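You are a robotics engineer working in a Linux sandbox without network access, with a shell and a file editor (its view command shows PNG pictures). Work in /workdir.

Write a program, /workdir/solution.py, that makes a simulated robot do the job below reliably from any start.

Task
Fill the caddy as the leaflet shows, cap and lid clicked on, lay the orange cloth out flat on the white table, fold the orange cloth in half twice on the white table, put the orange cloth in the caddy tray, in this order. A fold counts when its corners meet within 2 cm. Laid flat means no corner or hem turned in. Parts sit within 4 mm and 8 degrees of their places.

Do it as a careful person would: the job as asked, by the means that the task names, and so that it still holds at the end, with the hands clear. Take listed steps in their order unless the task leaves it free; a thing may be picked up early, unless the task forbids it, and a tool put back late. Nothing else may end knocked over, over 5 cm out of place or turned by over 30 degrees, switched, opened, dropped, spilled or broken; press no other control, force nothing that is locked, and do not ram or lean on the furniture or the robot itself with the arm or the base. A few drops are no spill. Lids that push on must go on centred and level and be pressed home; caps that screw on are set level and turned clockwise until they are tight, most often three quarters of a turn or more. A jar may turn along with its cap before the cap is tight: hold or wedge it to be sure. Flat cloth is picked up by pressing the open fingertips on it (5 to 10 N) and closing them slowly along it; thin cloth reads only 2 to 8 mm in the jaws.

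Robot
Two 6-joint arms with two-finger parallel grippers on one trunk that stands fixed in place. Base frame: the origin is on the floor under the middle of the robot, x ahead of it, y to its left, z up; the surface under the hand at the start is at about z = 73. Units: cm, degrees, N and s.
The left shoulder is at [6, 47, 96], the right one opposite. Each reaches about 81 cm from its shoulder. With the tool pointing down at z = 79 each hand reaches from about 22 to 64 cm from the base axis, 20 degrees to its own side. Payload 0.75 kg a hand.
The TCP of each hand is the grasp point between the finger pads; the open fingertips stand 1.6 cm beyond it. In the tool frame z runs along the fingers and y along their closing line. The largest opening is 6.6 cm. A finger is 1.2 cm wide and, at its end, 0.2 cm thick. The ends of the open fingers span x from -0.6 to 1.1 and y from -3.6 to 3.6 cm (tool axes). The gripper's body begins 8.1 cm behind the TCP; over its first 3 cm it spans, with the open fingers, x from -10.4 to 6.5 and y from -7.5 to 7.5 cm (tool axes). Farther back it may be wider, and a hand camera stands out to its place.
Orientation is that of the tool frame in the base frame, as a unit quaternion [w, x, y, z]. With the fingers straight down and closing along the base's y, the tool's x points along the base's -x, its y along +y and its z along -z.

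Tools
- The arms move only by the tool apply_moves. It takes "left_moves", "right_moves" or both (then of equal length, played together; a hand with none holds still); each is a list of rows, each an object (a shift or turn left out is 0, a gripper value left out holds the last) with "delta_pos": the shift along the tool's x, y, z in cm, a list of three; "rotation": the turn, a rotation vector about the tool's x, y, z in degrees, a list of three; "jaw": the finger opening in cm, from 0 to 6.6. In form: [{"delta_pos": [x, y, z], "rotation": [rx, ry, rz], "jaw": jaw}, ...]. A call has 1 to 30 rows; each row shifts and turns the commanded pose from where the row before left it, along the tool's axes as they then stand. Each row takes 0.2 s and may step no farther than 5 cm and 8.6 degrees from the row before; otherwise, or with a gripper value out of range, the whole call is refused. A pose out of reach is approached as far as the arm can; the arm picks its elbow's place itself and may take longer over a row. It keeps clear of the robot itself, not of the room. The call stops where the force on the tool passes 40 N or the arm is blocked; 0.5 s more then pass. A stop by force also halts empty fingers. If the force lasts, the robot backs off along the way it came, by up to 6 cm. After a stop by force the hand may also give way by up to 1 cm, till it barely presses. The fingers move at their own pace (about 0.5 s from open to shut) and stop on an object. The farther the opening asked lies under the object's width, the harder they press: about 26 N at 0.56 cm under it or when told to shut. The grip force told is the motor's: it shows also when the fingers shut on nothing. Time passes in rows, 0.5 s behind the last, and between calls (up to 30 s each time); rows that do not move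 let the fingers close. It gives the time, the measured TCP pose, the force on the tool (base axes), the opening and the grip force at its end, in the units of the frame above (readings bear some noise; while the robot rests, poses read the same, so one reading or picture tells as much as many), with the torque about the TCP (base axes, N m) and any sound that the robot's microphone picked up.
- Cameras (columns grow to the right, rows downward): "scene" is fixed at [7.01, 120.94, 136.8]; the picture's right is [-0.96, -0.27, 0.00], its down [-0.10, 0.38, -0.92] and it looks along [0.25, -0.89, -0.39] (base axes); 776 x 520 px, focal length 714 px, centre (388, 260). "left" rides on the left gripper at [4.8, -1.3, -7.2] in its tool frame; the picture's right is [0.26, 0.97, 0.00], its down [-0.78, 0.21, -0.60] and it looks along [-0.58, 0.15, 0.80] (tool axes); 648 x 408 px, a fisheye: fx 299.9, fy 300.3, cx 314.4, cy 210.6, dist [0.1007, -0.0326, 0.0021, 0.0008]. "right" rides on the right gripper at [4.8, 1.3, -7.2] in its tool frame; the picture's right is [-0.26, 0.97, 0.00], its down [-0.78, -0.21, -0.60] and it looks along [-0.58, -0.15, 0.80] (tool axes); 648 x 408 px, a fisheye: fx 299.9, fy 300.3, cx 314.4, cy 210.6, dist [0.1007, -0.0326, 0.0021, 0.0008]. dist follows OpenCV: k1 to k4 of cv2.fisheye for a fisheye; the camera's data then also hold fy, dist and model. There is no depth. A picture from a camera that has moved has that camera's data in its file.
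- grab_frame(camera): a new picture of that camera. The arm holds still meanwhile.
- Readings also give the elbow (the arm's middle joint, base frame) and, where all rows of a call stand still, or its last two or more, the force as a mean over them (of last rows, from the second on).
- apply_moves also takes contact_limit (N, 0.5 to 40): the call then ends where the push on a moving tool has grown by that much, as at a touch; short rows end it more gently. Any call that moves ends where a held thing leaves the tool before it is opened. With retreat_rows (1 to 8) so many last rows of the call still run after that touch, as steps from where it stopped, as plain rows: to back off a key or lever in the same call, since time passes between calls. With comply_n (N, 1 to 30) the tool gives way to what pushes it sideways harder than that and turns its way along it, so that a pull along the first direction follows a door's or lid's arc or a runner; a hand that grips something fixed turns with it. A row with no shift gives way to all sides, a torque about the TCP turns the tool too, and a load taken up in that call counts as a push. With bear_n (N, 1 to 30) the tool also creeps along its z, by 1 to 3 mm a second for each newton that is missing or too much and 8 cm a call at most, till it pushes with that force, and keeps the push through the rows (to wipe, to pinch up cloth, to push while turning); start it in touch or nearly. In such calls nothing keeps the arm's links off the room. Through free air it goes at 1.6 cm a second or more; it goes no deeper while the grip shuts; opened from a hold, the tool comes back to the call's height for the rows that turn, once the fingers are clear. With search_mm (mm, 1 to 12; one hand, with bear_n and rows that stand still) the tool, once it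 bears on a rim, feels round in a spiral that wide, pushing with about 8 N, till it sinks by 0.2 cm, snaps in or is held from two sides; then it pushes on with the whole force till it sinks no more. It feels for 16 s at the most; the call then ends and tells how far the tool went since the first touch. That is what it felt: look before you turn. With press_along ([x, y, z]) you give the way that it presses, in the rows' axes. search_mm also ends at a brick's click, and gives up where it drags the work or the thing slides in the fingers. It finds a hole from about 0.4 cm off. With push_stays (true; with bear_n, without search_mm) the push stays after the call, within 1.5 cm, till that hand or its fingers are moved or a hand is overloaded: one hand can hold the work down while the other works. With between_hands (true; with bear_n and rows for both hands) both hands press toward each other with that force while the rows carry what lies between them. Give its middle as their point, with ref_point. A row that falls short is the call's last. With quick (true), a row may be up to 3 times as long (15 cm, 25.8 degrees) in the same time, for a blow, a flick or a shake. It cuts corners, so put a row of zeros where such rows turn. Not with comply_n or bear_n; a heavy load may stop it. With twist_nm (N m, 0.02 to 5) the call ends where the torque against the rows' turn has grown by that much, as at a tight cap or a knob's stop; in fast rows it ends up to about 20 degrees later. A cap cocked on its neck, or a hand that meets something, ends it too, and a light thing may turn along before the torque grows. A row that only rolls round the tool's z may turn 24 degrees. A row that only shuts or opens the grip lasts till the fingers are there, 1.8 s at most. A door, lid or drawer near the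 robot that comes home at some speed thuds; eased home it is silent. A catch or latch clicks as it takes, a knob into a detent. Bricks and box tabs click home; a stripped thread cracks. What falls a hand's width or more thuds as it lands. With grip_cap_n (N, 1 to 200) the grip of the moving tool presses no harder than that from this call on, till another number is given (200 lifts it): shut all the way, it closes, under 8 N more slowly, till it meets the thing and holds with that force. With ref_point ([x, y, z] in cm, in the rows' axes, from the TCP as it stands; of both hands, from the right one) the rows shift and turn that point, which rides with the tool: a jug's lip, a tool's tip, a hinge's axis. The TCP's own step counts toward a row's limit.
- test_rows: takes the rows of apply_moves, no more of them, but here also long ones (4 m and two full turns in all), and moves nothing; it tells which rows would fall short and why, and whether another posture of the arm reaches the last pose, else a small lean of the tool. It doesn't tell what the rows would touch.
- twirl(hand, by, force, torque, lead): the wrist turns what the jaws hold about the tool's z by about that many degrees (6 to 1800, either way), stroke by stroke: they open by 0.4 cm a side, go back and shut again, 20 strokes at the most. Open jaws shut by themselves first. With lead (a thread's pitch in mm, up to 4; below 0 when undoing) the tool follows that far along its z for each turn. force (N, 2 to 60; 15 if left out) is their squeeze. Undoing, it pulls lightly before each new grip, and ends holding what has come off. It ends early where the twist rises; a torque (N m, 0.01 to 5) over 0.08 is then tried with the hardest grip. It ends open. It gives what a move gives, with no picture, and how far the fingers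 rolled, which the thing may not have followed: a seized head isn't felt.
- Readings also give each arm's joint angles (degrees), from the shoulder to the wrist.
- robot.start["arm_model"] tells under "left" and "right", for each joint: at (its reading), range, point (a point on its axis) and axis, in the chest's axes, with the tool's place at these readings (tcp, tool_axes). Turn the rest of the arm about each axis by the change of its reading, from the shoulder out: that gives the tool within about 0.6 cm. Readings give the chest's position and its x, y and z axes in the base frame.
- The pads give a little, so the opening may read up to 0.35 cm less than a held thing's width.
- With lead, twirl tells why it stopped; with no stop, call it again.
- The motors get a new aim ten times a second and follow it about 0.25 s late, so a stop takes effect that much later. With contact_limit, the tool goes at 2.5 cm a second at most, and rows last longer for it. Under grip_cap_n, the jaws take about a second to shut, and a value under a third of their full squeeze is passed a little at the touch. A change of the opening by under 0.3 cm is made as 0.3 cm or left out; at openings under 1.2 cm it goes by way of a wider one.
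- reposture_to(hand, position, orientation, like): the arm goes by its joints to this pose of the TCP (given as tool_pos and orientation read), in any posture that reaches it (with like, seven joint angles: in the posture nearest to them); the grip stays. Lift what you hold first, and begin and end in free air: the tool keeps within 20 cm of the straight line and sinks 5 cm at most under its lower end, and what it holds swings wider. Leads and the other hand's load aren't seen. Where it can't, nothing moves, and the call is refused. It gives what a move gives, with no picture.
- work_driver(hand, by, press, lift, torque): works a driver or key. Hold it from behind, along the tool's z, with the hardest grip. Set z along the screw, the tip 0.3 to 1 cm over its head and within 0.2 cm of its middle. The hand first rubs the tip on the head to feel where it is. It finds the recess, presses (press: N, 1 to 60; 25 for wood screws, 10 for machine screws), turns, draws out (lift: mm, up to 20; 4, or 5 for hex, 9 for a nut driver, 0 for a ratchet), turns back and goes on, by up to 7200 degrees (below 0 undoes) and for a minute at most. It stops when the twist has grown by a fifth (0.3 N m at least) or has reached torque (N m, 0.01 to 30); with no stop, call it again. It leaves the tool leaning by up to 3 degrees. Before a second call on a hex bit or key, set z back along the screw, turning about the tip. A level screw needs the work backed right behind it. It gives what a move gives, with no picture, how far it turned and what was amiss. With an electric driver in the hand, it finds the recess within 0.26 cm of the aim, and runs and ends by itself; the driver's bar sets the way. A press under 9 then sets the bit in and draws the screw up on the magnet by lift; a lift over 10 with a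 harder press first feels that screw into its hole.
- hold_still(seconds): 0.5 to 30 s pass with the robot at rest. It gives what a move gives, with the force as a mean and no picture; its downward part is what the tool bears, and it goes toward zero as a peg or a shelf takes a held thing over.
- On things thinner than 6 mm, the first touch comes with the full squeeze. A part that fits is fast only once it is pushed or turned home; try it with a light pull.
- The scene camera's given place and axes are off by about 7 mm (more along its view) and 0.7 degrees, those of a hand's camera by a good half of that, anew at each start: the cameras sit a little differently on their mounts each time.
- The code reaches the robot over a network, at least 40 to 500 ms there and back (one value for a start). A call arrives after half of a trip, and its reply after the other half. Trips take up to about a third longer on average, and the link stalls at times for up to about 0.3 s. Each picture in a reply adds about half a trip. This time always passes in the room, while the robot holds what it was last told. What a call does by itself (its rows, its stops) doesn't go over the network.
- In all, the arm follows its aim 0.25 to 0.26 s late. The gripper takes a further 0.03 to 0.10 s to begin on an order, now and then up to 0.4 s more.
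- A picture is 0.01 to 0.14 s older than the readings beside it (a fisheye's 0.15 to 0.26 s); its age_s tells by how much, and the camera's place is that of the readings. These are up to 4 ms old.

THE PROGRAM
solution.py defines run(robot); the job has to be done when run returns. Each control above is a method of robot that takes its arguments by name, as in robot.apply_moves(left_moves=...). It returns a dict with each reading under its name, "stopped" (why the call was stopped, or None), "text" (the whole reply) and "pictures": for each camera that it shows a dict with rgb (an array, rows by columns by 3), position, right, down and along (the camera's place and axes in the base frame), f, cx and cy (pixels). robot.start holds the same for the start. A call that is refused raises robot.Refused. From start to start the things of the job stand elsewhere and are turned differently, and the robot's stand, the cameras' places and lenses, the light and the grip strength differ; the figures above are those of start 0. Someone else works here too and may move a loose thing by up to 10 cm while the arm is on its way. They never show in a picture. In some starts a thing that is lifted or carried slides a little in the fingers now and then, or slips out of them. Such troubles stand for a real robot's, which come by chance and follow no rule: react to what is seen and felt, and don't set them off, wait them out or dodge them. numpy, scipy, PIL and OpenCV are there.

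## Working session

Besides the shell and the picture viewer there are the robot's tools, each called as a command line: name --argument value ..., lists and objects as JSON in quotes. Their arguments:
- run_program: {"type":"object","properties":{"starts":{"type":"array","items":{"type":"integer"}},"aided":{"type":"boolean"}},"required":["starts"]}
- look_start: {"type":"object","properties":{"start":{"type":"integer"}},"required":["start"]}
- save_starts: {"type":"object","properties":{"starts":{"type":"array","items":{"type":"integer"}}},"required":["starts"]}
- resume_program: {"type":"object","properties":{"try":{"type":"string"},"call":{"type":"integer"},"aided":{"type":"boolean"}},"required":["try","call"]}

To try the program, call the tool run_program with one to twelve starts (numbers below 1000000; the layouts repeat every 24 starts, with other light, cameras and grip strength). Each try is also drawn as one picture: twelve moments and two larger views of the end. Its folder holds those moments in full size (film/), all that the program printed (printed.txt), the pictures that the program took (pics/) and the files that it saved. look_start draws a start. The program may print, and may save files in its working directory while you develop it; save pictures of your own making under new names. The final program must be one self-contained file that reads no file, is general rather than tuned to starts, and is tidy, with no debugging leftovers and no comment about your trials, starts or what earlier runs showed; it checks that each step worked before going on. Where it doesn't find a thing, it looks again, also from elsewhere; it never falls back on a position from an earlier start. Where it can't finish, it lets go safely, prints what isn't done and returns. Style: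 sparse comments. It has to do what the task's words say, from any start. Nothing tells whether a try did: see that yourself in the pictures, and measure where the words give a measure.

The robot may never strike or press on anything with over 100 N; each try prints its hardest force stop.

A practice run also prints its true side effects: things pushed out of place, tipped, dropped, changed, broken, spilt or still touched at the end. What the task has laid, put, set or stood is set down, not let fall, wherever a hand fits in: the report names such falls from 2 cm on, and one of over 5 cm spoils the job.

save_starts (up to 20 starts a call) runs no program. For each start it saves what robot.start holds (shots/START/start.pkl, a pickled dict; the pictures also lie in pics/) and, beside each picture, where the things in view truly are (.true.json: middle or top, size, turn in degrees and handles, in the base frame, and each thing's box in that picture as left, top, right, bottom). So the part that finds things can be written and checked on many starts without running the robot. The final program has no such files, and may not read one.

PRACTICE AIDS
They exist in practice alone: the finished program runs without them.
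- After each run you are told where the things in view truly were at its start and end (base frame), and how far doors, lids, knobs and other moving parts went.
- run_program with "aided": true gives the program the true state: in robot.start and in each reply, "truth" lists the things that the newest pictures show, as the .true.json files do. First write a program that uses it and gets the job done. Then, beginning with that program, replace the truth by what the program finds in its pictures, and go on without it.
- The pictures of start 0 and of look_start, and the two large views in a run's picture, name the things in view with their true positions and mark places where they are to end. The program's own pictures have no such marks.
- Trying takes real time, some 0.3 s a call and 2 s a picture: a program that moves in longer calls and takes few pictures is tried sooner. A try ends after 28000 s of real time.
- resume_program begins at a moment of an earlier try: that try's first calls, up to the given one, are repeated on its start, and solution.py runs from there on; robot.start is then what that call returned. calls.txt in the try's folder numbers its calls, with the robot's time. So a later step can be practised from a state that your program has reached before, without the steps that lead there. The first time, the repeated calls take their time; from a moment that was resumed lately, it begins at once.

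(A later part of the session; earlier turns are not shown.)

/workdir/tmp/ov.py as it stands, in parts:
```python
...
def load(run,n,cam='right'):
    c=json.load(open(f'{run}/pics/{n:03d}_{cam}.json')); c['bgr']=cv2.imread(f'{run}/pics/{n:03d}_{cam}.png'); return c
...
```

```bash
cd /workdir; cat src/f_sheet.py src/g_cloth.py
```

```text
# ---------------------------------------------------------------- the cloth as seen from above

SIDE = 27.0


def across(v):
    return vec(-v[1], v[0])


def angle_between(a, b):
    return abs(wrap(heading(a) - heading(b)))


def line_through(points):
    middle = points.mean(0)
    along = np.linalg.svd(points - middle, full_matrices=False)[2][0]
    return middle, along * np.sign(along @ (points[-1] - points[0]))


class Corner:
    """A convex corner of an outline. Its sides lead ahead and back along the outline and stay straight for runs."""

    def __init__(self, outline, index):
        self.index, self.sides, self.runs, middles = index, [], [], []
        for way in (1, -1):
            points = outline[(index + way * np.arange(len(outline) // 2)) % len(outline)]
            end = 14
            for _ in range(4):
                middle, along = line_through(points[3:min(max(end - 3, 14), 40)])
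                end = 3 + int(np.argmax(np.r_[np.abs((points[3:] - middle) @ across(along)) > 0.7, True]))
            middles.append(middle)
            self.sides.append(along)
            self.runs.append(norm(points[end - 1] - points[0]))
        self.angle = angle_between(*self.sides)
        self.p = outline[index]
        meet = middles[0] + self.sides[0] * np.linalg.lstsq(np.column_stack(self.sides), middles[1] - middles[0], None)[0][0]
        self.blunt = norm(meet - self.p)
        if self.blunt < 1.2:
            self.p = meet
        self.trueness = math.exp(-((self.angle - 88) / 18) ** 2 - (self.blunt / 1.2) ** 2) * min(1, min(self.runs) / 6)


class Sheet:
    """The cloth's outline. Each later group of views overrides the earlier ones where it sees."""
    CELL, STEP, LOW = 0.2, 0.25, vec(18, -62)

    def __init__(self, *groups, level=TABLE + 0.15):
        grid = self.LOW + self.CELL * np.moveaxis(np.indices((290, 580)), 0, -1)
        points = np.dstack([grid, np.full(grid.shape[:2], level)])
        shown = np.full(grid.shape[:2], np.nan, np.float32)
        for views in groups:
            least = np.fmin.reduce([self.cloth_in(view, points) for view in views])
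            shown = np.where(np.isnan(least), shown, least)
        self.unseen = np.isnan(shown)
        labels, n = ndimage.label(cv2.morphologyEx((shown > 0.42).view(np.uint8), cv2.MORPH_OPEN, np.ones((3, 3), np.uint8)))
        sizes = np.bincount(labels.ravel(), minlength=2)[1:]
        self.found = sizes.max() * self.CELL ** 2 > 12
        self.corners, self.whole = [], False
        if not self.found:
            return
        self.mask = ndimage.binary_fill_holes(labels == 1 + sizes.argmax())
        self.mask |= (shown > 0.42) & ndimage.binary_dilation(self.mask, iterations=3)
        self.whole = not (ndimage.binary_dilation(self.mask, iterations=2) & ~self.mask & self.unseen).any()
        self.area = self.mask.sum() * self.CELL ** 2
        self.middle = grid[self.mask].mean(0)
        self.inside = np.float32(self.CELL * np.where(self.mask, ndimage.distance_transform_edt(self.mask) - 0.5,
                                                      0.5 - ndimage.distance_transform_edt(~self.mask)))
        contours = cv2.findContours(self.mask.view(np.uint8), cv2.RETR_EXTERNAL, cv2.CHAIN_APPROX_NONE)[0]
        ring = self.LOW + self.CELL * ndimage.gaussian_filter1d(max(contours, key=len)[:, 0, ::-1] * 1.0, 1, 0, mode='wrap')
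        if cv2.contourArea(np.float32(ring), True) < 0:
            ring = ring[::-1]
        ring = np.vstack([ring, ring[:1]])
        along = np.r_[0, np.cumsum(np.linalg.norm(np.diff(ring, axis=0), axis=1))]
        self.outline = np.column_stack([np.interp(np.arange(0, along[-1], self.STEP), along, c) for c in ring.T])
        ahead, back = np.roll(self.outline, -9, 0) - self.outline, self.outline - np.roll(self.outline, 9, 0)
        bend = wrap(np.degrees(np.arctan2(ahead[:, 1], ahead[:, 0]) - np.arctan2(back[:, 1], back[:, 0])))
        peaks = (bend > 28) & (bend == ndimage.maximum_filter1d(bend, 15, mode='wrap'))
        self.corners = [Corner(self.outline, k) for k in np.flatnonzero(peaks)]

    @staticmethod
    def cloth_in(view, points):
        """How orange each point looks; not a number where something dark or the picture's edge hides it."""
        hue, saturation, value = np.moveaxis(view.hsv, -1, 0)
        orange = saturation * np.clip(2 - np.abs(wrap(hue - COLOURS['orange'][0])) / 9, 0, 1)
        dark = cv2.dilate(((value < 0.42) & (saturation < 0.3)).view(np.uint8), np.ones((5, 5), np.uint8)) > 0
        px = view.pixels(points)
        hidden = (sample(dark.view(np.uint8), px, cv2.INTER_NEAREST) > 0) | ~view.sees(px)
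        return np.where(hidden, np.nan, sample(np.float32(orange), px))

    def depth(self, points):
        """How far points lie inside the outline."""
        return sample(self.inside, ((np.asarray(points) - self.LOW) / self.CELL)[..., ::-1])

    def between(self, a, b):
        """The outline from one corner ahead to another."""
        return np.roll(self.outline, -a.index, 0)[:(b.index - a.index) % len(self.outline) + 1]

    def corner_near(self, p, within):
        near = [c for c in self.corners if norm(c.p - p) < within]
        return min(near, key=lambda c: norm(c.p - p) + abs(c.angle - 88) / 30, default=None)

    def quad(self):
        """The four corners that span most of the cloth, anticlockwise, and how far the outline strays from them."""
        if len(self.corners) < 4:
            return None, 99.0
        best = max(itertools.combinations(self.corners, 4), key=lambda cs: cv2.contourArea(np.float32([c.p for c in cs])))
        stray = max(np.abs((self.between(a, b) - a.p) @ across(unit(b.p - a.p))).max()
                    for a, b in zip(best, best[1:] + best[:1]))
        return np.array([c.p for c in best]), stray


# ---------------------------------------------------------------- laying out and folding

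class Pinch:
    def __init__(self, arm, q, opening, cost):
        self.arm, self.q, self.opening, self.cost = arm, q, opening, cost
        self.spot = tip_of(q)[:2]
        self.corner = None


class ClothWork:
    OPENING, FORCE, PACE = 4.0, 7, 0.45

    def __init__(self, cell):
        self.cell, self.left, self.right = cell, cell.left, cell.right
        self.front, self.back, right_end, left_end = cell.free_table()
        self.y = float(np.clip(0, right_end + 20, max(right_end + 20, left_end - 24)))
        self.far = min(self.back - 3, 6 + math.sqrt(68 ** 2 - (35 + abs(self.y)) ** 2))
        self.views, self.held_at, self.middle = [], None, vec(self.front + 26, self.y - 5)

    def survey(self):
        for _ in range(2):
            target = at(np.clip(self.middle, (38, self.y - 4), (50, self.y + 4)), TABLE)
            self.cell.go({arm: [raised(arm.aim, max(0, 80 - arm.aim[2])),
                                arm.viewing(target, 48, -85 * arm.sign, (0, -7 * arm.sign))]
                          for arm in self.cell.arms}, step=4.8, jaw=6.6, rest=1)
            self.views = [[self.right.look()]]
            sheet = Sheet(*self.views)
            if not sheet.whole:
                self.views.insert(0, [self.left.look()])
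                sheet = Sheet(*self.views)
            if sheet.found:
                self.middle = sheet.middle
                if sheet.whole:
                    break
        if not sheet.found:
            raise Trouble('the cloth was not found')
        return sheet

    def plan_pinch(self, arm, sheet, spot, closing, opening, spin=0.0, turns=range(-90, 90, 15), others=(), margin=0.7):
        """The best pinch near a spot with both fingertips on the cloth, or None.

        closing: the heading that the fingers should close along; spin: how far the hand will be turned after.
        """
        balls = np.vstack([self.cell.obstacles(), *[hand_balls(q) for q in others]])
        middles = spot + np.moveaxis(np.mgrid[-7:7.1:0.2, -7:7.1:0.2], 0, -1).reshape(-1, 2)
        best = None
        for off in turns:
            line = toward(closing + off)
            ends = [s * (opening / 2 + 0.1) * line + t * across(line) for s in (-1, 1) for t in (-0.5, 0.5)]
            inside = np.min([sheet.depth(middles + end) for end in ends], axis=0)
            costs = np.linalg.norm(middles - spot, axis=1) + 5 * np.maximum(margin - inside, 0) + 0.02 * abs(off)
            p = at(middles[costs.argmin()], TABLE)
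            for yaw in (arm.yaw_at(p, closing + off + s) for s in (-90, 90)):
                for lean in sorted(range(-36, 37, 3), key=abs):
                    cost = costs.min() + 0.02 * abs(lean) + 0.006 * abs(yaw + spin)
                    if best and cost > best.cost or abs(yaw + spin - arm.azimuth(vec(42, self.y))) > 150:
                        break
                    q = tip_pose(p, yaw, lean * toward(yaw))
                    if arm.spare(q) > 0.8 and min(clearance(raised(q, z), opening, balls) for z in (0, 4)) > 0.8:
                        best = Pinch(arm, q, opening, cost)
                        break
        return best

    def hover(self, pinches):
        ways = {}
        for pinch in pinches:
            over = pinch.arm.eased(raised(pinch.q, 10))
            ways[pinch.arm] = [raised(over, np.clip(pinch.arm.aim[2] - over[2], 0, 7)), over]
        self.cell.go(ways, step=4.8, jaw=6.6, rest=1)

    def settings(self, plan, attempt):
        return plan.opening + 0.5 * attempt, self.FORCE + 1.5 * attempt, self.PACE

    def pinch(self, plan, spot, margin=0.7):
        """Looks closely from above the planned pinch, then presses and closes. Gives the pinch that holds, or None."""
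        arm = plan.arm
        for attempt in range(3):
            sheet = Sheet(*self.views, [arm.look()])
            opening, force, pace = self.settings(plan, attempt)
            corner = sheet.corner_near(spot, 3.0)
            spot = corner.p if corner else spot
            pinch = sheet.found and self.plan_pinch(arm, sheet, spot, plan.q[3] + 90, opening, -plan.q[3], (0, -15, 15),
                                                    margin=margin + 0.2 * attempt)
            if not pinch:
                return None
            q = pinch.q - np.r_[0.2 * toward(arm.azimuth(pinch.q)), 0, 0, 0, 0]
            arm.go(raised(q, 5), raised(q, 0.6), jaw=opening)
            jaws = np.linspace(opening, 0, int(opening / pace) + 1)[1:]
            rows = [{}] * 4 + [{'jaw': float(j), 'delta_pos': [0, 0, 0.002]} for j in jaws] + [{}] * 2
            self.cell.play({arm: rows}, bear_n=force, press_along=(-UP @ arm.R).tolist())
            self.note_pinch(pinch, sheet, attempt)
            if 0.08 < arm.gap < 1.4:
                pinch.spot, pinch.corner = arm.tip[:2], spot
                return pinch
            arm.go(raised(pinch.q, 3), jaw=2.0)
            self.hover([pinch])
        return None

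    def note_pinch(self, *a):
        pass

    def release(self, pinches):
        self.cell.play({p.arm: [{'jaw': float(j), 'delta_pos': [0, 0, -0.002]} for j in np.linspace(0.8, p.opening + 0.5, 3)]
                        + p.arm.rows([raised(p.arm.aim, z) for z in (0, 1.5, 3.5, 7)]) for p in pinches})

    def plan_pair(self, sheet, a, b):
        """Pinches at two spots, the left hand's first, and the turn that sets them side by side."""
        a, b = (a, b) if a[1] > b[1] else (b, a)
        spin = wrap(90 - heading(a - b))
        first = self.plan_pinch(self.left, sheet, a, heading(a - b), self.OPENING, spin)
        second = first and self.plan_pinch(self.right, sheet, b, heading(a - b), self.OPENING, spin, others=[first.q])
        if second and norm(first.spot - second.spot) > 8 and max(first.cost, second.cost) < 8:
            return (first, second), (a, b), spin
        return None

    def choices(self, sheet, again):
        """Pairs of spots to lift the cloth by, the likeliest first. again: the edge held last is to be preferred."""
        pairs = []
        for a, b in itertools.permutations(sheet.corners, 2):
            length, line = norm(b.p - a.p), unit(b.p - a.p)
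            edge = sheet.between(a, b)
            stray = np.abs((edge - a.p) @ across(line)).max()
            if self.held_at is not None and 13 < length < SIDE + 2.5 and stray < 2.5 and len(edge) * sheet.STEP < 1.3 * length:
                was_held = max(abs(a.p[0] - self.held_at), abs(b.p[0] - self.held_at)) < 7
                if sheet.area < 0.7 * SIDE ** 2:
                    score = length / SIDE + 0.3 * (a.trueness + b.trueness) - 0.12 * stray - was_held + 0.2 * abs(line[1])
                else:
                    score = (0.25 * min(length - 25.5, 0) + 0.3 * (a.trueness + b.trueness) - 0.1 * stray
                             + 0.2 * abs(line[1]) + 0.3 * was_held * (1 if again else -1) + 2)
                pairs.append((1 + score, a.p, b.p))
            elif length > 12 and a.index < b.index:
                spots = [c.p + np.clip(max(c.runs) - 3, 0, 4) * c.sides[int(np.argmax(c.runs))] for c in (a, b)]
                sharp = sum(np.clip((130 - c.angle) / 40, 0, 1) - 0.3 * min(c.blunt, 2) for c in (a, b))
                pairs.append((length / 40 + 0.2 * sharp + 0.2 * abs(line[1]), *spots))
        return [pair[1:] for pair in sorted(pairs, key=lambda pair: -pair[0])]

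    def side_by_side(self, yaws, x, span, z):
        """Poses of both hands, leaned apart as far as they need to be."""
        for lean in range(0, 40, 4):
            poses = {arm: arm.tip_at(vec(x, self.y + arm.sign * span / 2, TABLE + z), yaw, (0, -arm.sign * lean))
                     for arm, yaw in yaws.items()}
            if clearance(poses[self.left], 0.2, hand_balls(poses[self.right])) > 2.5:
                break
        return poses

    def carry(self, yaws, span, way, **options):
        poses = [self.side_by_side(yaws, x, span, z) for x, z in way]
        return self.cell.go({arm: [p[arm] for p in poses] for arm in yaws}, **options)

    def holding(self):
        return min(self.left.gap, self.right.gap) > 0.08

    WIPE = False

    def spread(self, sheet, plans, spots, spin):
        """Lifts the cloth by two spots, draws it taut and trails it onto the table."""
        self.hover(plans)
        pinches = []
        for plan, spot in zip(plans, spots):
            pinches.append(self.pinch(plan, spot))
            if not pinches[-1]:
                return self.release([p for p in pinches if p] or plans)
        a, b = (p.spot for p in pinches)
        yaws = {p.arm: p.q[3] + spin for p in pinches}
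        span = norm(a - b) - 1.5
        near = self.front + 3
        # A nearly flat cloth is turned over, so that what was tucked under it trails behind and falls open.
        outward = ((sheet.middle - (a + b) / 2) @ across(unit(a - b)) > 2.5) != (sheet.area > 0.7 * SIDE ** 2)
        wipe = self.WIPE and sheet.area > 0.45 * SIDE ** 2
        outward |= wipe
        start, end = (self.front - 1, min(self.far - 1.5, self.front + 31)) if outward else (self.far, near)
        aloft = max(start, self.front + 6)
        high = self.side_by_side(yaws, aloft, span, 30)
        self.cell.go({arm: [raised(arm.aim, 8), (raised(arm.aim, 30) + q) / 2, q] for arm, q in high.items()})
        while span < 37 and self.holding():
            wanted = span + 2.5
            self.carry(yaws, wanted, [(aloft, 30)])
            span = min(wanted, norm(self.left.tip - self.right.tip) + 0.5)
            self.note_stretch(wanted, span)
            if wanted - span > 0.7:
                span -= 1.2
                break
        self.note_hang()
        hang = np.interp(span, (25, 33), (25.5, 19))
        arch = ((0, 1.1), (0.04, 0.92), (0.23, 0.88), (0.44, 0.76), (0.64, 0.59), (0.8, 0.39), (0.92, 0.2), (0.98, 0.06), (1, 0.015))
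        way = [(start + share * (end - start), hang * z) for share, z in arch]
        if wipe and self.holding():
            self.carry(yaws, span, [(self.front - 3.5, 30), (self.front - 3.5, 30), (self.front - 3.5, 17)], step=2.5)
            self.note_hang()
            way = [(self.front + 15, 16)] + way[4:]
        if self.holding() and self.carry(yaws, span, way, step=3) is None:
            self.held_at = end
            self.middle = vec(end - np.sign(end - start) * hang / 2, self.y)
        else:
            self.carry(yaws, span, [(self.front + 17, 2)])
            self.held_at, self.middle = None, vec(self.front + 17, self.y)
        self.release(pinches)

    def note_stretch(self, *a):
        pass

    def note_hang(self, *a):
        pass

    def shake_out(self, sheet):
        """Lifts the cloth by one corner and trails it across the middle of the table."""
        plans = [(self.plan_pinch(arm, sheet, c.p, heading(sum(c.sides)) + 90, self.OPENING), c)
                 for c in sheet.corners for arm in self.cell.arms]
        plans = [(plan, c) for plan, c in plans if plan]
        if not plans:
            raise Trouble('the cloth is out of reach')
        plan, corner = min(plans, key=lambda pc: pc[0].cost + pc[1].angle / 30)
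        arm = plan.arm
        self.hover([plan])
        pinch = self.pinch(plan, corner.p)
        if pinch:
            way = [arm.tip_at(vec(self.front + x, self.y + arm.sign * y, TABLE + z)) for x, y, z in
                   ((19, -8, 38), (19, -6, 31), (17, 8, 17), (15, 16, 4), (14.5, 17, 0.4))]
            self.cell.park(*[other for other in self.cell.arms if other is not arm])
            arm.go(raised(arm.aim, 8), raised(arm.aim, 22), *way)
            self.release([pinch])
            self.middle = vec(self.front + 17, self.y)
        self.held_at = None

    def is_flat(self, sheet):
        corners, stray = sheet.quad()
        if stray > 2.0 or sheet.area < 0.9 * SIDE ** 2:
            return False
        sides = np.linalg.norm(corners - np.roll(corners, 1, 0), axis=1)
        return sides.min() > SIDE - 2.5 and np.linalg.norm(corners[:2] - corners[2:], axis=1).min() > 1.414 * SIDE - 3

    def lay_flat(self):
        areas, again = [], True
        for _ in range(14):
            sheet = self.survey()
            if self.is_flat(sheet):
                return sheet
            areas.append(sheet.area)
            plan = next(filter(None, (self.plan_pair(sheet, a, b) for a, b in self.choices(sheet, again)[:8])), None)
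            stuck = len(areas) > 2 and max(areas[-2:]) < min(areas[-3] + 40, 0.6 * SIDE ** 2)
            if plan and not stuck:
                self.spread(sheet, *plan)
                again = not again or sheet.area < 0.7 * SIDE ** 2
            else:
                self.shake_out(sheet)
                areas = []
        raise Trouble('the cloth would not lie flat')

    FOLD_LEAN = 20

    def first_fold(self, sheet):
        """Takes the far edge over to the near one."""
        corners = sheet.quad()[0]
        order = corners[np.argsort(corners[:, 0])]
        near, far = (pair[np.argsort(-pair[:, 1])] for pair in (order[:2], order[2:]))
        closing = heading(far[0] - far[1])
        plans = [self.plan_pinch(arm, sheet, p, closing, self.OPENING, turns=(0, -15, 15, -30, 30))
                 for arm, p in zip(self.cell.arms, far)]
        self.hover(plans)
        pinches = [self.pinch(plan, p) for plan, p in zip(plans, far)]
        if not all(pinches):
            return self.release([p for p in pinches if p] or plans)
        targets = [target + pinch.corner - source for pinch, source, target in zip(pinches, far, near)]

        def look_again(pinch, target):
            corner = Sheet([pinch.arm.look()]).corner_near(target, 2.5)
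            return corner.p if corner else target

        self.fold_over(pinches, targets, unit(near.mean(0) - far.mean(0)), look_again)
        self.middle = (3 * near.mean(0) + far.mean(0)) / 4

    def fold_over(self, pinches, targets, way, look_again):
        def pose_at(pinch, p, z, lean):
            return pinch.arm.tip_at(at(p, TABLE + z), pinch.q[3], -lean * way)

        def landing(pinch, target):
            inset = pinch.spot - pinch.corner
            return target + inset - 2 * (inset @ way) * way

        ends = [landing(*pair) for pair in zip(pinches, targets)]
        arch = ((0.03, 3), (0.15, 6.5), (0.35, 9.3), (0.55, 9.8), (0.72, 7.5), (0.83, 5))
        self.cell.go({p.arm: [pose_at(p, p.spot + s * (end - p.spot), z, 5) for s, z in arch]
                      for p, end in zip(pinches, ends)}, step=2.5, rest=1)
        seen = [look_again(*pair) for pair in zip(pinches, targets)]
        ends = [landing(*pair) for pair in zip(pinches, seen)]
        self.note_fold(pinches, ends, targets, seen)
        above = {p.arm: pose_at(p, end, 1.6, self.FOLD_LEAN) for p, end in zip(pinches, ends)}
        self.cell.go({p.arm: [pose_at(p, end - 1.5 * way, 3, self.FOLD_LEAN), above[p.arm]]
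                      for p, end in zip(pinches, ends)}, step=2)
        self.cell.go({arm: [raised(q, -1.1) + 0.7 * arm.miss(q)] for arm, q in above.items()}, rest=1)
        self.note_fold(pinches, ends, None, None)
        self.release(pinches)

    def note_fold(self, *a):
        pass

    WIDE = 5.0

    @staticmethod
    def ends_of(sheet):
        """The middles of the right and the left end of a folded cloth."""
        corners = cv2.boxPoints(cv2.minAreaRect(np.float32(sheet.outline))).astype(float)
        order = corners[np.argsort(corners[:, 1])]
        return order[:2].mean(0), order[2:].mean(0)

    def pinch_end(self, arm, sheet, spot, way):
        plan = self.plan_pinch(arm, sheet, spot, heading(way) + 90, self.WIDE, -arm.azimuth(spot), (0,), margin=1.2)
        self.hover([plan])
        return self.pinch(plan, spot, 1.2)

    def second_fold(self, sheet):
        """Takes one end over to the other."""
        ends = self.ends_of(sheet)
        arm = max(self.cell.arms, key=lambda arm: min(arm.spare(tip_pose(at(p, TABLE), arm.azimuth(p))) for p in ends))
        target, source = ends[::-arm.sign]
        way = unit(target - source)
        self.cell.park(*[other for other in self.cell.arms if other is not arm])
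        pinch = self.pinch_end(arm, sheet, source, way)
        if pinch:
            self.fold_over([pinch], [target], way, lambda pinch, target: pinch.arm.look() and target)
            self.middle = (3 * target + source) / 4
        return arm

    def stow(self, sheet, folder):
        arm, caddy = self.right, self.cell.caddy
        loose, spine = self.ends_of(sheet)[::-folder.sign]
        way = unit(spine - loose)
        self.cell.park(self.left)
        pinch = self.pinch_end(arm, sheet, spine, way)
        if pinch:
            side = np.sign(way[1])
            yaw = pinch.q[3] + wrap(caddy.yaw + 90 * side - heading(way))
            poses = [arm.tip_at(caddy.world([0, side * y, z]), yaw) for y, z in
                     ((-6.5, 18), (-6.5, 13.5), (-4, 11.8), (0, 9), (3, 5.5), (5, 1.2))]
            arm.go(arm.tip_at(at(pinch.spot - 3 * way, TABLE + 8), pinch.q[3]),
                   arm.tip_at(at(pinch.spot - 9 * way, TABLE + 18), pinch.q[3]), poses[0], step=3, rest=1)
            self.note_hang()
            arm.go(*poses[1:], step=2)
            self.release([pinch])
```

```bash
cd /workdir; cat exp/common.py exp/clothlog.py exp/c5.py; cat tmp/dev.py tmp/sm.py tmp/a3.py; ls runs | tail -30
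```

```text
import pickle, time, os


class Logged:
    def __init__(self, robot):
        self._r = robot; self.start = robot.start; self.Refused = robot.Refused
        self._f = open('log.pkl', 'wb'); self.n = 0; self.t0 = time.time(); self.last = robot.start; self.truth = {}
        self._dump('start', {}, robot.start)
    def _dump(self, name, kw, r):
        r = dict(r)
        for t in r.get('truth') or []: self.truth[t['name']] = t
        if r.get('pictures'):
            r['pictures'] = {c: dict(p, rgb=None) for c, p in r['pictures'].items()}
        pickle.dump((self.n, name, kw, r, time.time() - self.t0), self._f); self._f.flush()
    def __getattr__(self, name):
        fn = getattr(self._r, name)
        def call(**kw):
            r = fn(**kw); self.n += 1; self.last = r
            self._dump(name, kw, r)
            if r.get('stopped') or 'out of reach' in r['text']: note(self.n, 'STOP', (r.get('stopped') or '')[:90] or [l for l in r['text'].split(chr(10)) if 'out of reach' in l][0][:20])
            return r
        return call

np.set_printoptions(precision=2, suppress=True, linewidth=170)
START = int(os.getcwd().split('start')[-1]) if 'start' in os.getcwd() else -1



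_notes = open('notes.txt', 'w')
def note(*a):
    print(*[round(float(x), 2) if isinstance(x, (float, np.floating)) else x for x in a], file=_notes, flush=True)


def calibrate(c):
    """aided: caddy from the truth"""
    robot = c.robot
    t = robot.truth['caddy tray']; c.caddy = Caddy(t['top'][:2], t['yaw'] + 90)
    c.sight(c.right, c.first[c.right], 1.5, 3.5, 8)
    c.park(c.left)
    for arm in (c.right, c.left):
        o = c.caddy.world([3, 0, 0])
        arm.go(c.facing(arm, vec(28, o[1] if arm is c.right else max(o[1] + 22, -8), 102), o), rest=1)
        v = arm.look()
        t = robot.truth['caddy tray']; c.caddy = Caddy(t['top'][:2], t['yaw'] + 90)
        ok = c.sight(arm, v, 0.6, 3.5, 8); arm.shift = np.zeros(3); v = arm.placed(v)
        c.sight(arm, v, 0.1, 2.0, 4)
        note(arm.side[0].upper(), ok, turn_of(arm.twist), arm.shift)
        c.park(arm)


def clear_parts(c):
    o = c.caddy.origin; last = None
    for n in ['screen spray', 'putty tin', 'spray cap', 'putty lid']:
        t = c.robot.truth.get(n)
        if t is None or t['centre'][1] < o[1] + 7: continue
        p = vec(*t['centre']); z = 77 if n == 'screen spray' else 72.9
        arm = c.right if p[1] < 0 else c.left
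        if last not in (None, arm): c.park(last)
        last = arm
        q = arm.tip_at(at(p, z)); arm.go(raised(q, 14), raised(q, 3), q, jaw=6.6, step=4.8); arm.jaw(0, rest=1)
        g = arm.tip_at(vec(o[0] - 24, p[1], z + 14), None)
        arm.go(raised(q, 12), g, step=4.8); arm.jaw(6.6)


def cloth(robot):
    t = robot.truth['orange cloth']
    return np.array(t['own_corners']), t


def aided_room(c):
    T = c.robot.truth; tb = T['white table']['top']; o = c.caddy.origin
    front = tb[0] - 32
    balls = [(16.5 - 2, y, 81, 2) for y in np.arange(-50, 50, 2.)]
    for e in (-9.2, 9.2):
        for u in np.arange(-9.2, 9.3, 1.0): balls += [(*c.caddy.world([u, e, 1.7]), 0.5), (*c.caddy.world([e, u, 1.7]), 0.5)]
    for (x, y, ri, ro, top), h in zip(Caddy.SOCKETS.values(), (4.6, 11.6, 11)):
        balls += [(*c.caddy.world([x, y, z]), ro) for z in np.arange(1, h - ro + 0.5, 1.0)]
    balls += [(front + 38 + 0.49 * h + 1, y, 73 + h, 1) for y in np.arange(o[1] - 10, o[1] + 44, 2) for h in np.arange(0, 27, 2)]
    balls += [(front + 25.4, o[1] + 74, 73, 11)]
    balls = np.array(balls)
    c.obstacles = lambda: balls
    c.free_table = lambda: (front, front + 37.5, o[1] + 9.5, o[1] + 62)

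def plan_pic(v, x=(20, 66), y=(-32, 36), cell=0.16):
    g = np.stack(np.meshgrid(np.arange(x[1], x[0], -cell), np.arange(y[1], y[0], -cell), indexing='ij'), -1)
    px = v.pixels(np.dstack([g, np.full(g.shape[:2], 73.2)]))
    im = sample(v.rgb / v.white * 215, px); ok = v.sees(px)
    return np.clip(im, 0, 255)[:, :, ::-1], ok, lambda p: tuple(int(round(a)) for a in ((y[1] - p[1]) / cell, (x[1] - p[0]) / cell))


class Watched(ClothWork):
    k = 0; im = None; used = None
    def save(self):
        if self.im is not None: cv2.imwrite('s%02d.png' % self.k, self.im)
    def dump(self):
        c = self.cell
        st = dict(arms={a.side: {k: v for k, v in vars(a).items() if k not in ('rig', 'mount')} for a in c.arms},
                  mounts={a.side: vars(a.mount) for a in c.arms}, caddy=(c.caddy.origin, c.caddy.yaw), truth=c.robot.truth,
                  work=dict(held_at=self.held_at, middle=self.middle))
        pickle.dump(st, open('state%03d.pkl' % c.robot.n, 'wb'))
    def survey(self):
        S = super().survey(); robot = self.cell.robot
        a, oa, f = plan_pic(self.views[-1][0], y=(self.y - 25, self.y + 25))
        self.im = np.ascontiguousarray(a.astype(np.uint8)); self.f = f; self.k += 1
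        txt = ''
        if 'orange cloth' in robot.truth:
            C, t = cloth(robot); txt = '%.2f' % t['lies_open']
            for i, p in enumerate(C): cv2.circle(self.im, f(p), 3, [(255, 0, 0), (255, 255, 0), (255, 0, 255), (255, 255, 255)][i], -1 if p[2] < 73.22 else 1)
            note(robot.n, 'SURVEY', self.k, 'area', S.area / 729, 'open', txt, C.round(1).ravel(), 'flat', self.is_flat(S), 'stray', S.quad()[1])
        else: note(robot.n, 'SURVEY', self.k, 'area', S.area / 729)
        for c in S.corners: cv2.circle(self.im, f(c.p), 1, (0, 200, 0), -1)
        cv2.putText(self.im, '%d/%d a%.2f %s' % (START, self.k, S.area / 729, txt), (4, 14), 0, .5, (0, 0, 255), 1)
        self.save(); self.dump()
        return S
    def note_pinch(self, p, sheet, attempt):
        arm = p.arm; line = toward(p.q[3] + 90) * p.opening / 2; t = arm.tip[:2]
        m = min(sheet.depth(t + line), sheet.depth(t - line))
        note(self.cell.robot.n, ' pinch', arm.side[0], attempt, p.spot.round(1), 'off', (arm.tip - at(p.spot, 73)).round(1), 'yaw', round(p.q[3]), 'lean', round(norm(p.q[4:])), 'op', p.opening, 'margin', float(m), 'GAP', arm.gap, self.used)
        col = (0, 0, 0) if arm.gap > 0.08 else (0, 0, 255)
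        cv2.line(self.im, self.f(t + line), self.f(t - line), col, 1); cv2.putText(self.im, '%.2f' % arm.gap, self.f(t + (1.5, 2)), 0, .35, col, 1); self.save()
    def note_stretch(self, wanted, span):
        note('   stretch', wanted, span, self.left.gap, self.right.gap)
    def note_hang(self):
        self.right.look()
        if 'orange cloth' in self.cell.robot.truth: note(self.cell.robot.n, '   hang', self.right.tip.round(1), cloth(self.cell.robot)[0].ravel())
    def note_fold(self, pinches, ends, targets, seen):
        for i, (p, e) in enumerate(zip(pinches, ends)):
            if seen is None: p.arm.look()
            note(self.cell.robot.n, '   fold', p.arm.side[0], 'tip', p.arm.tip.round(1), 'end', e.round(1), 'gap', p.arm.gap, *([] if seen is None else ['target', targets[i].round(1), 'seen', seen[i].round(1)]))
        if 'orange cloth' in self.cell.robot.truth: note('      ', cloth(self.cell.robot)[0].ravel())
    def shake_out(self, sheet):
        note('  SHAKE'); super().shake_out(sheet)

def run(robot):
    robot = Logged(robot)
    c = Cell(robot)
    calibrate(c); aided_room(c); clear_parts(c)
    w = Watched(c)
    w.FOLD_LEAN = (20, 0, 28)[START % 3]
    w.WIPE = START % 2 == 1
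    rng = np.random.default_rng(START)
    def settings(plan, attempt):
        w.used = (float(rng.choice([3.2, 4.8])) if plan.opening == w.OPENING else plan.opening, int(rng.choice([6, 10])), float(rng.choice([0.32, 0.6])))
        return w.used
    w.settings = settings
    n = [0]; flat = w.is_flat
    def is_flat(sheet):
        return flat(sheet) or (w.k >= 5 and sheet.area > 0.8 * 729 and sheet.quad()[0] is not None)
    w.is_flat = is_flat
    survey = w.survey
    def limited():
        S = survey()
        if w.k > 5 and not w.is_flat(S): raise Trouble('enough')
        return S
    w.survey = limited
    try:
        sheet = w.lay_flat()
    except Trouble as e:
        note(e); return
    w.survey = survey
    note('FLAT')
    w.first_fold(sheet)
    arm = w.second_fold(w.survey())
    w.stow(w.survey(), arm); w.right.go(w.right.viewing(c.caddy.origin, 30, 20), jaw=6.6, rest=1); w.right.look(); note('END', cloth(robot)[0].ravel(), c.caddy.origin)
import sys,glob,json,pickle,os
sys.path.insert(0,'/workdir/tmp')
from mont import mont
for _f in sorted(glob.glob('/workdir/src/[a-z]_*.py')): exec(compile(open(_f).read(),_f,'exec'))
np.set_printoptions(precision=2,suppress=True,linewidth=170)
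def pic(run,n,cam):
    c=json.load(open(f'{run}/pics/{n:03d}_{cam}.json')); c['rgb']=cv2.imread(f'{run}/pics/{n:03d}_{cam}.png')[:,:,::-1]; return c
def log(run):
    f=open(run+'/log.pkl','rb');o=[]
    while True:
        try:o.append(pickle.load(f))
        except Exception: return o
def shots(run,cam=None):
    """(n,cam,picture,last readings,truth) for each picture of a run"""
    files=sorted(glob.glob(run+'/pics/*.png'),key=lambda f:int(os.path.basename(f).split('_')[0]));o=[];last=None
    js=[(f,json.load(open(f[:-3]+'json'))) for f in files]; k=0
    for e in log(run):
        r=e[3]
        if 'left_tool_pos' in r: last=r
        for c,p in (r.get('pictures') or {}).items():
            m=[i for i,(f,j) in enumerate(js) if f.endswith(c+'.png') and np.allclose(j['position'],p['position']) and j['age_s']==p['age_s']]
            if not m: continue
            f=js.pop(m[0])[0]
            if cam and c!=cam: continue
            o.append((int(os.path.basename(f).split('_')[0]),c,dict(p,rgb=cv2.imread(f)[:,:,::-1]),last,{t['name']:t for t in r.get('truth',[])}))
    return o
def canvas(v,sc=1.5,g=0.75):
    return cv2.resize(np.clip((v.rgb[:,:,::-1]/255.)**g*290,0,255).astype(np.uint8),None,fx=sc,fy=sc,interpolation=cv2.INTER_CUBIC)
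def dots(im,px,sc=1.5,col=(0,255,0),r=1):
    for q in np.reshape(px,(-1,2)):
        if np.all(np.abs(q)<5000): cv2.circle(im,tuple(np.int32(((q+.5)*sc-.5)*16)),int(r*16),col,-1,cv2.LINE_AA,4)
def gn(res,x,its=3,c=1.0,nrob=None):
    x=np.array(x,float)
    for _ in range(its):
        r=res(x);J=np.column_stack([(res(x+1e-4*e)-r)/1e-4 for e in np.eye(len(x))]);d=np.zeros(len(x))
        for _ in range(6):
            m=r+J@d;w=1/(1+(m/c)**2)
            if nrob is not None:w[nrob:]=1
            H=J.T@(w[:,None]*J);d=-np.linalg.solve(H,J.T@(w*r))
        x=x+d
    return x,res(x),np.sqrt(np.diag(np.linalg.inv(H)))
def views_of(run, cams=('left','right'), aided_cal=True):
    """views of a run with the calibration redone from the true caddy"""
    class R0: pass
    L=log(run); rb=R0(); rb.start=L[0][3]; rig=Rig(rb); out=[]; done=set()
    for n,cam,p,r,T in shots(run):
        if cam not in cams: continue
        arm=getattr(rig,cam); arm.read(r); v=arm.placed(View(p)); v.n=n; v.cam=cam; v.T=T
        if cam not in done and 'caddy tray' in T and (cam=='right' or n>0):
            t=T['caddy tray']; cad=Caddy(t['top'][:2],t['yaw']+90); b=v.R,v.p
            if cad.locate(v,v.tool_p,1.0,3.5,8)[0]>0.45: arm.correct(v); arm.shift*=0; done.add(cam)
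            else: v.R,v.p=b
        out.append(v)
    return out
def plan_pic(v,x=(18,72),y=(-35,45),cell=0.2):
    g=np.stack(np.meshgrid(np.arange(x[1],x[0],-cell),np.arange(y[1],y[0],-cell),indexing='ij'),-1)
    px=v.pixels(np.dstack([g,np.full(g.shape[:2],73.2)]))
    im=sample(v.rgb/v.white*210,px)*(0.3+0.7*v.sees(px))[...,None]
    return np.ascontiguousarray(np.clip(im,0,255).astype(np.uint8)[:,:,::-1]), lambda p:np.stack([(y[1]-np.asarray(p)[...,1])/cell,(x[1]-np.asarray(p)[...,0])/cell],-1)
import sys,glob,cv2,numpy as np
run=sys.argv[1]; starts=sys.argv[2].split(','); sc=float(sys.argv[3]) if len(sys.argv)>3 else 0.8
rows=[]
for s in starts:
    ims=[cv2.resize(cv2.imread(f),None,fx=sc,fy=sc,interpolation=cv2.INTER_AREA) for f in sorted(glob.glob(f'runs/{run}_start{s}/s[0-9]*.png'))]
    if ims: rows.append(ims)
n=min(int(sys.argv[4]) if len(sys.argv)>4 else 6,max(map(len,rows))); z=np.zeros_like(rows[0][0]); out=[]
for r in rows:
    for k in range(0,len(r),n): out.append(np.hstack((r[k:k+n]+[z]*n)[:n]))
cv2.imwrite('tmp/sm.png',np.vstack(out))
exec(open('/workdir/tmp/dev.py').read())
run=sys.argv[1]; a,b=int(sys.argv[2]),int(sys.argv[3])
ims=[]
for n,cam,p,r,T in shots(run):
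    if cam!='scene' and a<=n<=b:
        im=np.ascontiguousarray(p['rgb'][:,:,::-1]); cv2.putText(im,f'{n}{cam[0]}',(5,400),0,.7,(0,255,255),2); ims.append(im)
mont(ims,'tmp/m.png',int(sys.argv[4]) if len(sys.argv)>4 else 3,float(sys.argv[5]) if len(sys.argv)>5 else 1)
006_start4
007_start0
007_start16
007_start19
007_start3
007_start7
007_start9
008_start0
008_start1
008_start17
008_start9
009_start0
009_start1
009_start10
009_start14
009_start2
009_start3
009_start4
009_start8
009_start9
010_start0
010_start1
010_start10
010_start14
010_start2
010_start3
010_start5
010_start6
010_start7
010_start9
```

View /workdir/start0/pics/000_scene.png

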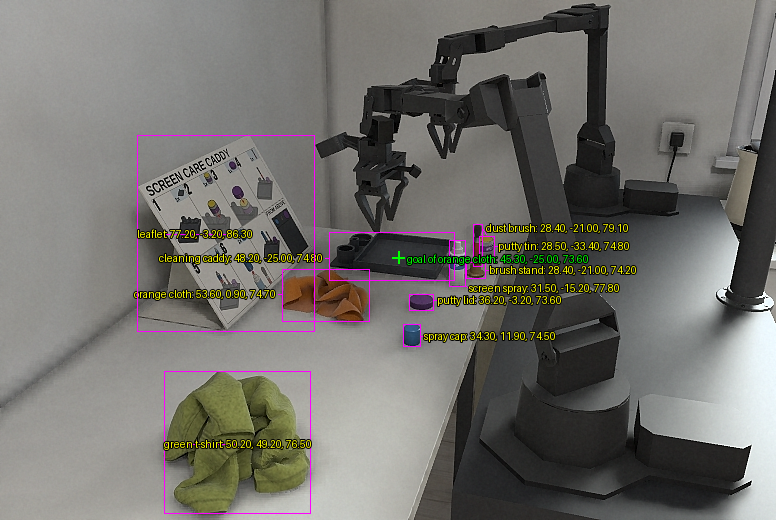

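```bash
cd /workdir; cat runs/010_start3/notes.txt; cat runs/010_start3/printed.txt | head -50; ls runs/010_start3; python3 -c "
import json;print(json.dumps(json.load(open('shots/0/pics/000_scene.true.json')),indent=0)[:200])" ; ls shots/0 shots/0/pics
```

```text
R True [-0.53  2.06 -0.71] [-0.09  0.01  0.02]
L True [2.63 3.91 2.83] [ 0.01  0.04 -0.01]
18 SURVEY 1 area 0.2 open 0.22 [ 46.6  -1.1  73.1  49.5  -5.8  73.1  62.3 -12.   73.1  53.9   0.9  73.1] flat False stray 2.65
22  pinch l 0 [49.8 -1.3] off [ 1.1  0.  -0.1] yaw 100 lean 18 op 4.8 margin -0.03 GAP 0.15 (4.8, 6, 0.32)
25  pinch r 0 [58.9 -9.9] off [0.4 0.2 0.5] yaw 25 lean 18 op 3.2 margin 0.79 GAP 0.0 (3.2, 6, 0.6)
30  pinch r 1 [56.6 -9. ] off [-0.1  0.5  0.3] yaw 40 lean 12 op 4.8 margin 1.5 GAP 0.42 (4.8, 10, 0.32)
   stretch 10.15 9.8 0.12 0.26
   stretch 12.3 11.72 0.12 0.26
   stretch 14.22 13.61 0.12 0.26
   stretch 16.11 15.42 0.12 0.26
   stretch 17.92 17.34 0.12 0.26
   stretch 19.84 19.48 0.12 0.26
   stretch 21.98 21.55 0.12 0.26
   stretch 24.05 23.43 0.12 0.26
   stretch 25.93 24.74 0.12 0.26
41    hang [ 64.2 -12.7 100. ] [ 64.5  13.9  96.7  68.   -2.1  80.6  66.6 -13.4  98.1  66.9  -6.4  92.7]
46 SURVEY 2 area 0.48 open 0.52 [ 31.9  17.3  73.3  52.1  -1.1  73.1  35.4 -15.6  73.1  43.2  -4.1  73.2] flat False stray 3.2
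50  pinch l 0 [33.1 14.1] off [-0.6 -0.   0. ] yaw 47 lean 0 op 3.2 margin 0.66 GAP 0.0 (3.2, 6, 0.32)
55  pinch l 1 [33.7 13.1] off [ 0.1  0.1 -0. ] yaw 47 lean 0 op 4.8 margin 1.28 GAP 0.19 (4.8, 6, 0.32)
58  pinch r 0 [49.1  0.2] off [ 0.2 -0.2  0.4] yaw 47 lean 15 op 3.2 margin 0.61 GAP 0.41 (3.2, 10, 0.6)
   stretch 21.34 20.8 0.17 0.14
   stretch 23.3 21.35 0.19 0.14
62    hang [ 35.1 -10.4 101.7] [ 35.8  12.2 101.9  34.6 -11.3  98.7  29.1 -13.1  81.6  29.3  10.2  80. ]
64    hang [ 26.1 -10.1  90.2] [ 27.1  12.1  90.2  26.2 -11.7  87.3  19.6 -12.4  70.   21.2  10.1  68.1]
68 SURVEY 3 area 0.93 open 0.94 [ 61.8  13.8  73.1  62.5 -13.   73.1  37.  -14.8  73.7  35.6  11.7  73.7] flat True stray 0.75
FLAT
72  pinch l 0 [60.5 11. ] off [-0.2  0.1  0.6] yaw 0 lean 18 op 3.2 margin 0.98 GAP 0.17 (3.2, 6, 0.32)
75  pinch r 0 [ 61.3 -10.1] off [-0.1 -0.1  0.7] yaw 0 lean 30 op 3.2 margin 0.64 GAP 0.17 (3.2, 10, 0.6)
78    fold l tip [41.2 10.2 76.9] end [38.8  8.5] gap 0.15 target [36.  12.2] seen [36.8 11.1]
78    fold r tip [ 41.5 -11.4  76. ] end [ 37.1 -12.1] gap 0.15 target [ 37.4 -13.3] seen [ 36.1 -14.5]
       [ 43.8  11.1  77.2  43.  -12.6  75.3  36.6 -14.9  73.7  36.   11.7  73.7]
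81    fold l tip [38.5  8.5 73.8] end [38.8  8.5] gap 0.15
82    fold r tip [ 37.  -12.2  73.6] end [ 37.1 -12.1] gap 0.15
       [ 41.4  10.3  74.6  38.9 -13.8  73.2  33.  -15.2  74.2  36.2  11.1  73.8]
85 SURVEY 4 area 0.42 open 0.44 [ 41.6  10.5  74.2  39.2 -14.   73.4  32.6 -15.2  74.   36.3  10.8  73.8] flat False stray 1.32
90  pinch r 0 [42.8  9.5] off [-0.1 -0.1  0.6] yaw 79 lean 30 op 5.0 margin 1.79 GAP 0.88 (5.0, 6, 0.32)
92    fold r tip [ 37.8 -12.5  77. ] end [ 37.5 -16.6] gap 0.24 target [ 37.6 -16.8] seen [ 37.6 -16.8]
       [ 38.5 -10.   77.9  39.3 -14.3  73.4  33.1 -15.9  73.4  39.1  -9.7  74.8]
95    fold r tip [ 37.2 -16.7  73.9] end [ 37.5 -16.6] gap 0.24
       [ 38.5 -15.   76.2  38.3 -15.   73.2  32.5 -17.   73.5  37.7 -12.7  74.1]
99 SURVEY 5 area 0.19 open 0.20 [ 36.3 -15.4  76.6  37.  -14.8  73.2  31.5 -16.4  73.4  36.1 -12.5  75. ] flat False stray 2.25
104  pinch r 0 [38.  -9.9] off [-0.   0.   0.4] yaw 69 lean 0 op 5.0 margin 1.69 GAP 0.27 (5.0, 10, 0.6)
106    hang [ 49.7 -36.6  90.9] [ 47.  -40.1  75.6  48.2 -33.7  79.8  49.3 -30.4  81.   44.4 -41.7  79.2]
END [ 48.2 -43.   73.2  44.7 -31.   74.   48.4 -27.6  73.7  43.7 -40.1  75.4] [ 50.3 -30.   73. ]
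calls.txt
film
film.png
log.pkl
notes.txt
pics
printed.txt
s01.png
s02.png
s03.png
s04.png
s05.png
solution.py
state018.pkl
state046.pkl
state068.pkl
state085.pkl
state099.pkl
{
"time_s": 0.0,
"things": [
{
"name": "screen spray",
"centre": [
31.5,
-15.2,
77.8
],
"size": [
3.1,
3.1,
9.6
],
"yaw": 131.0,
"tilt": 0,
"foot_top_z": [
73.0,
82.6
],
"box": [
449,
240,
465,
286
]

shots/0:
pics
start.pkl

shots/0/pics:
000_left.json
000_left.png
000_left.true.json
000_right.json
000_right.png
000_right.true.json
000_scene.json
000_scene.png
000_scene.true.json
```

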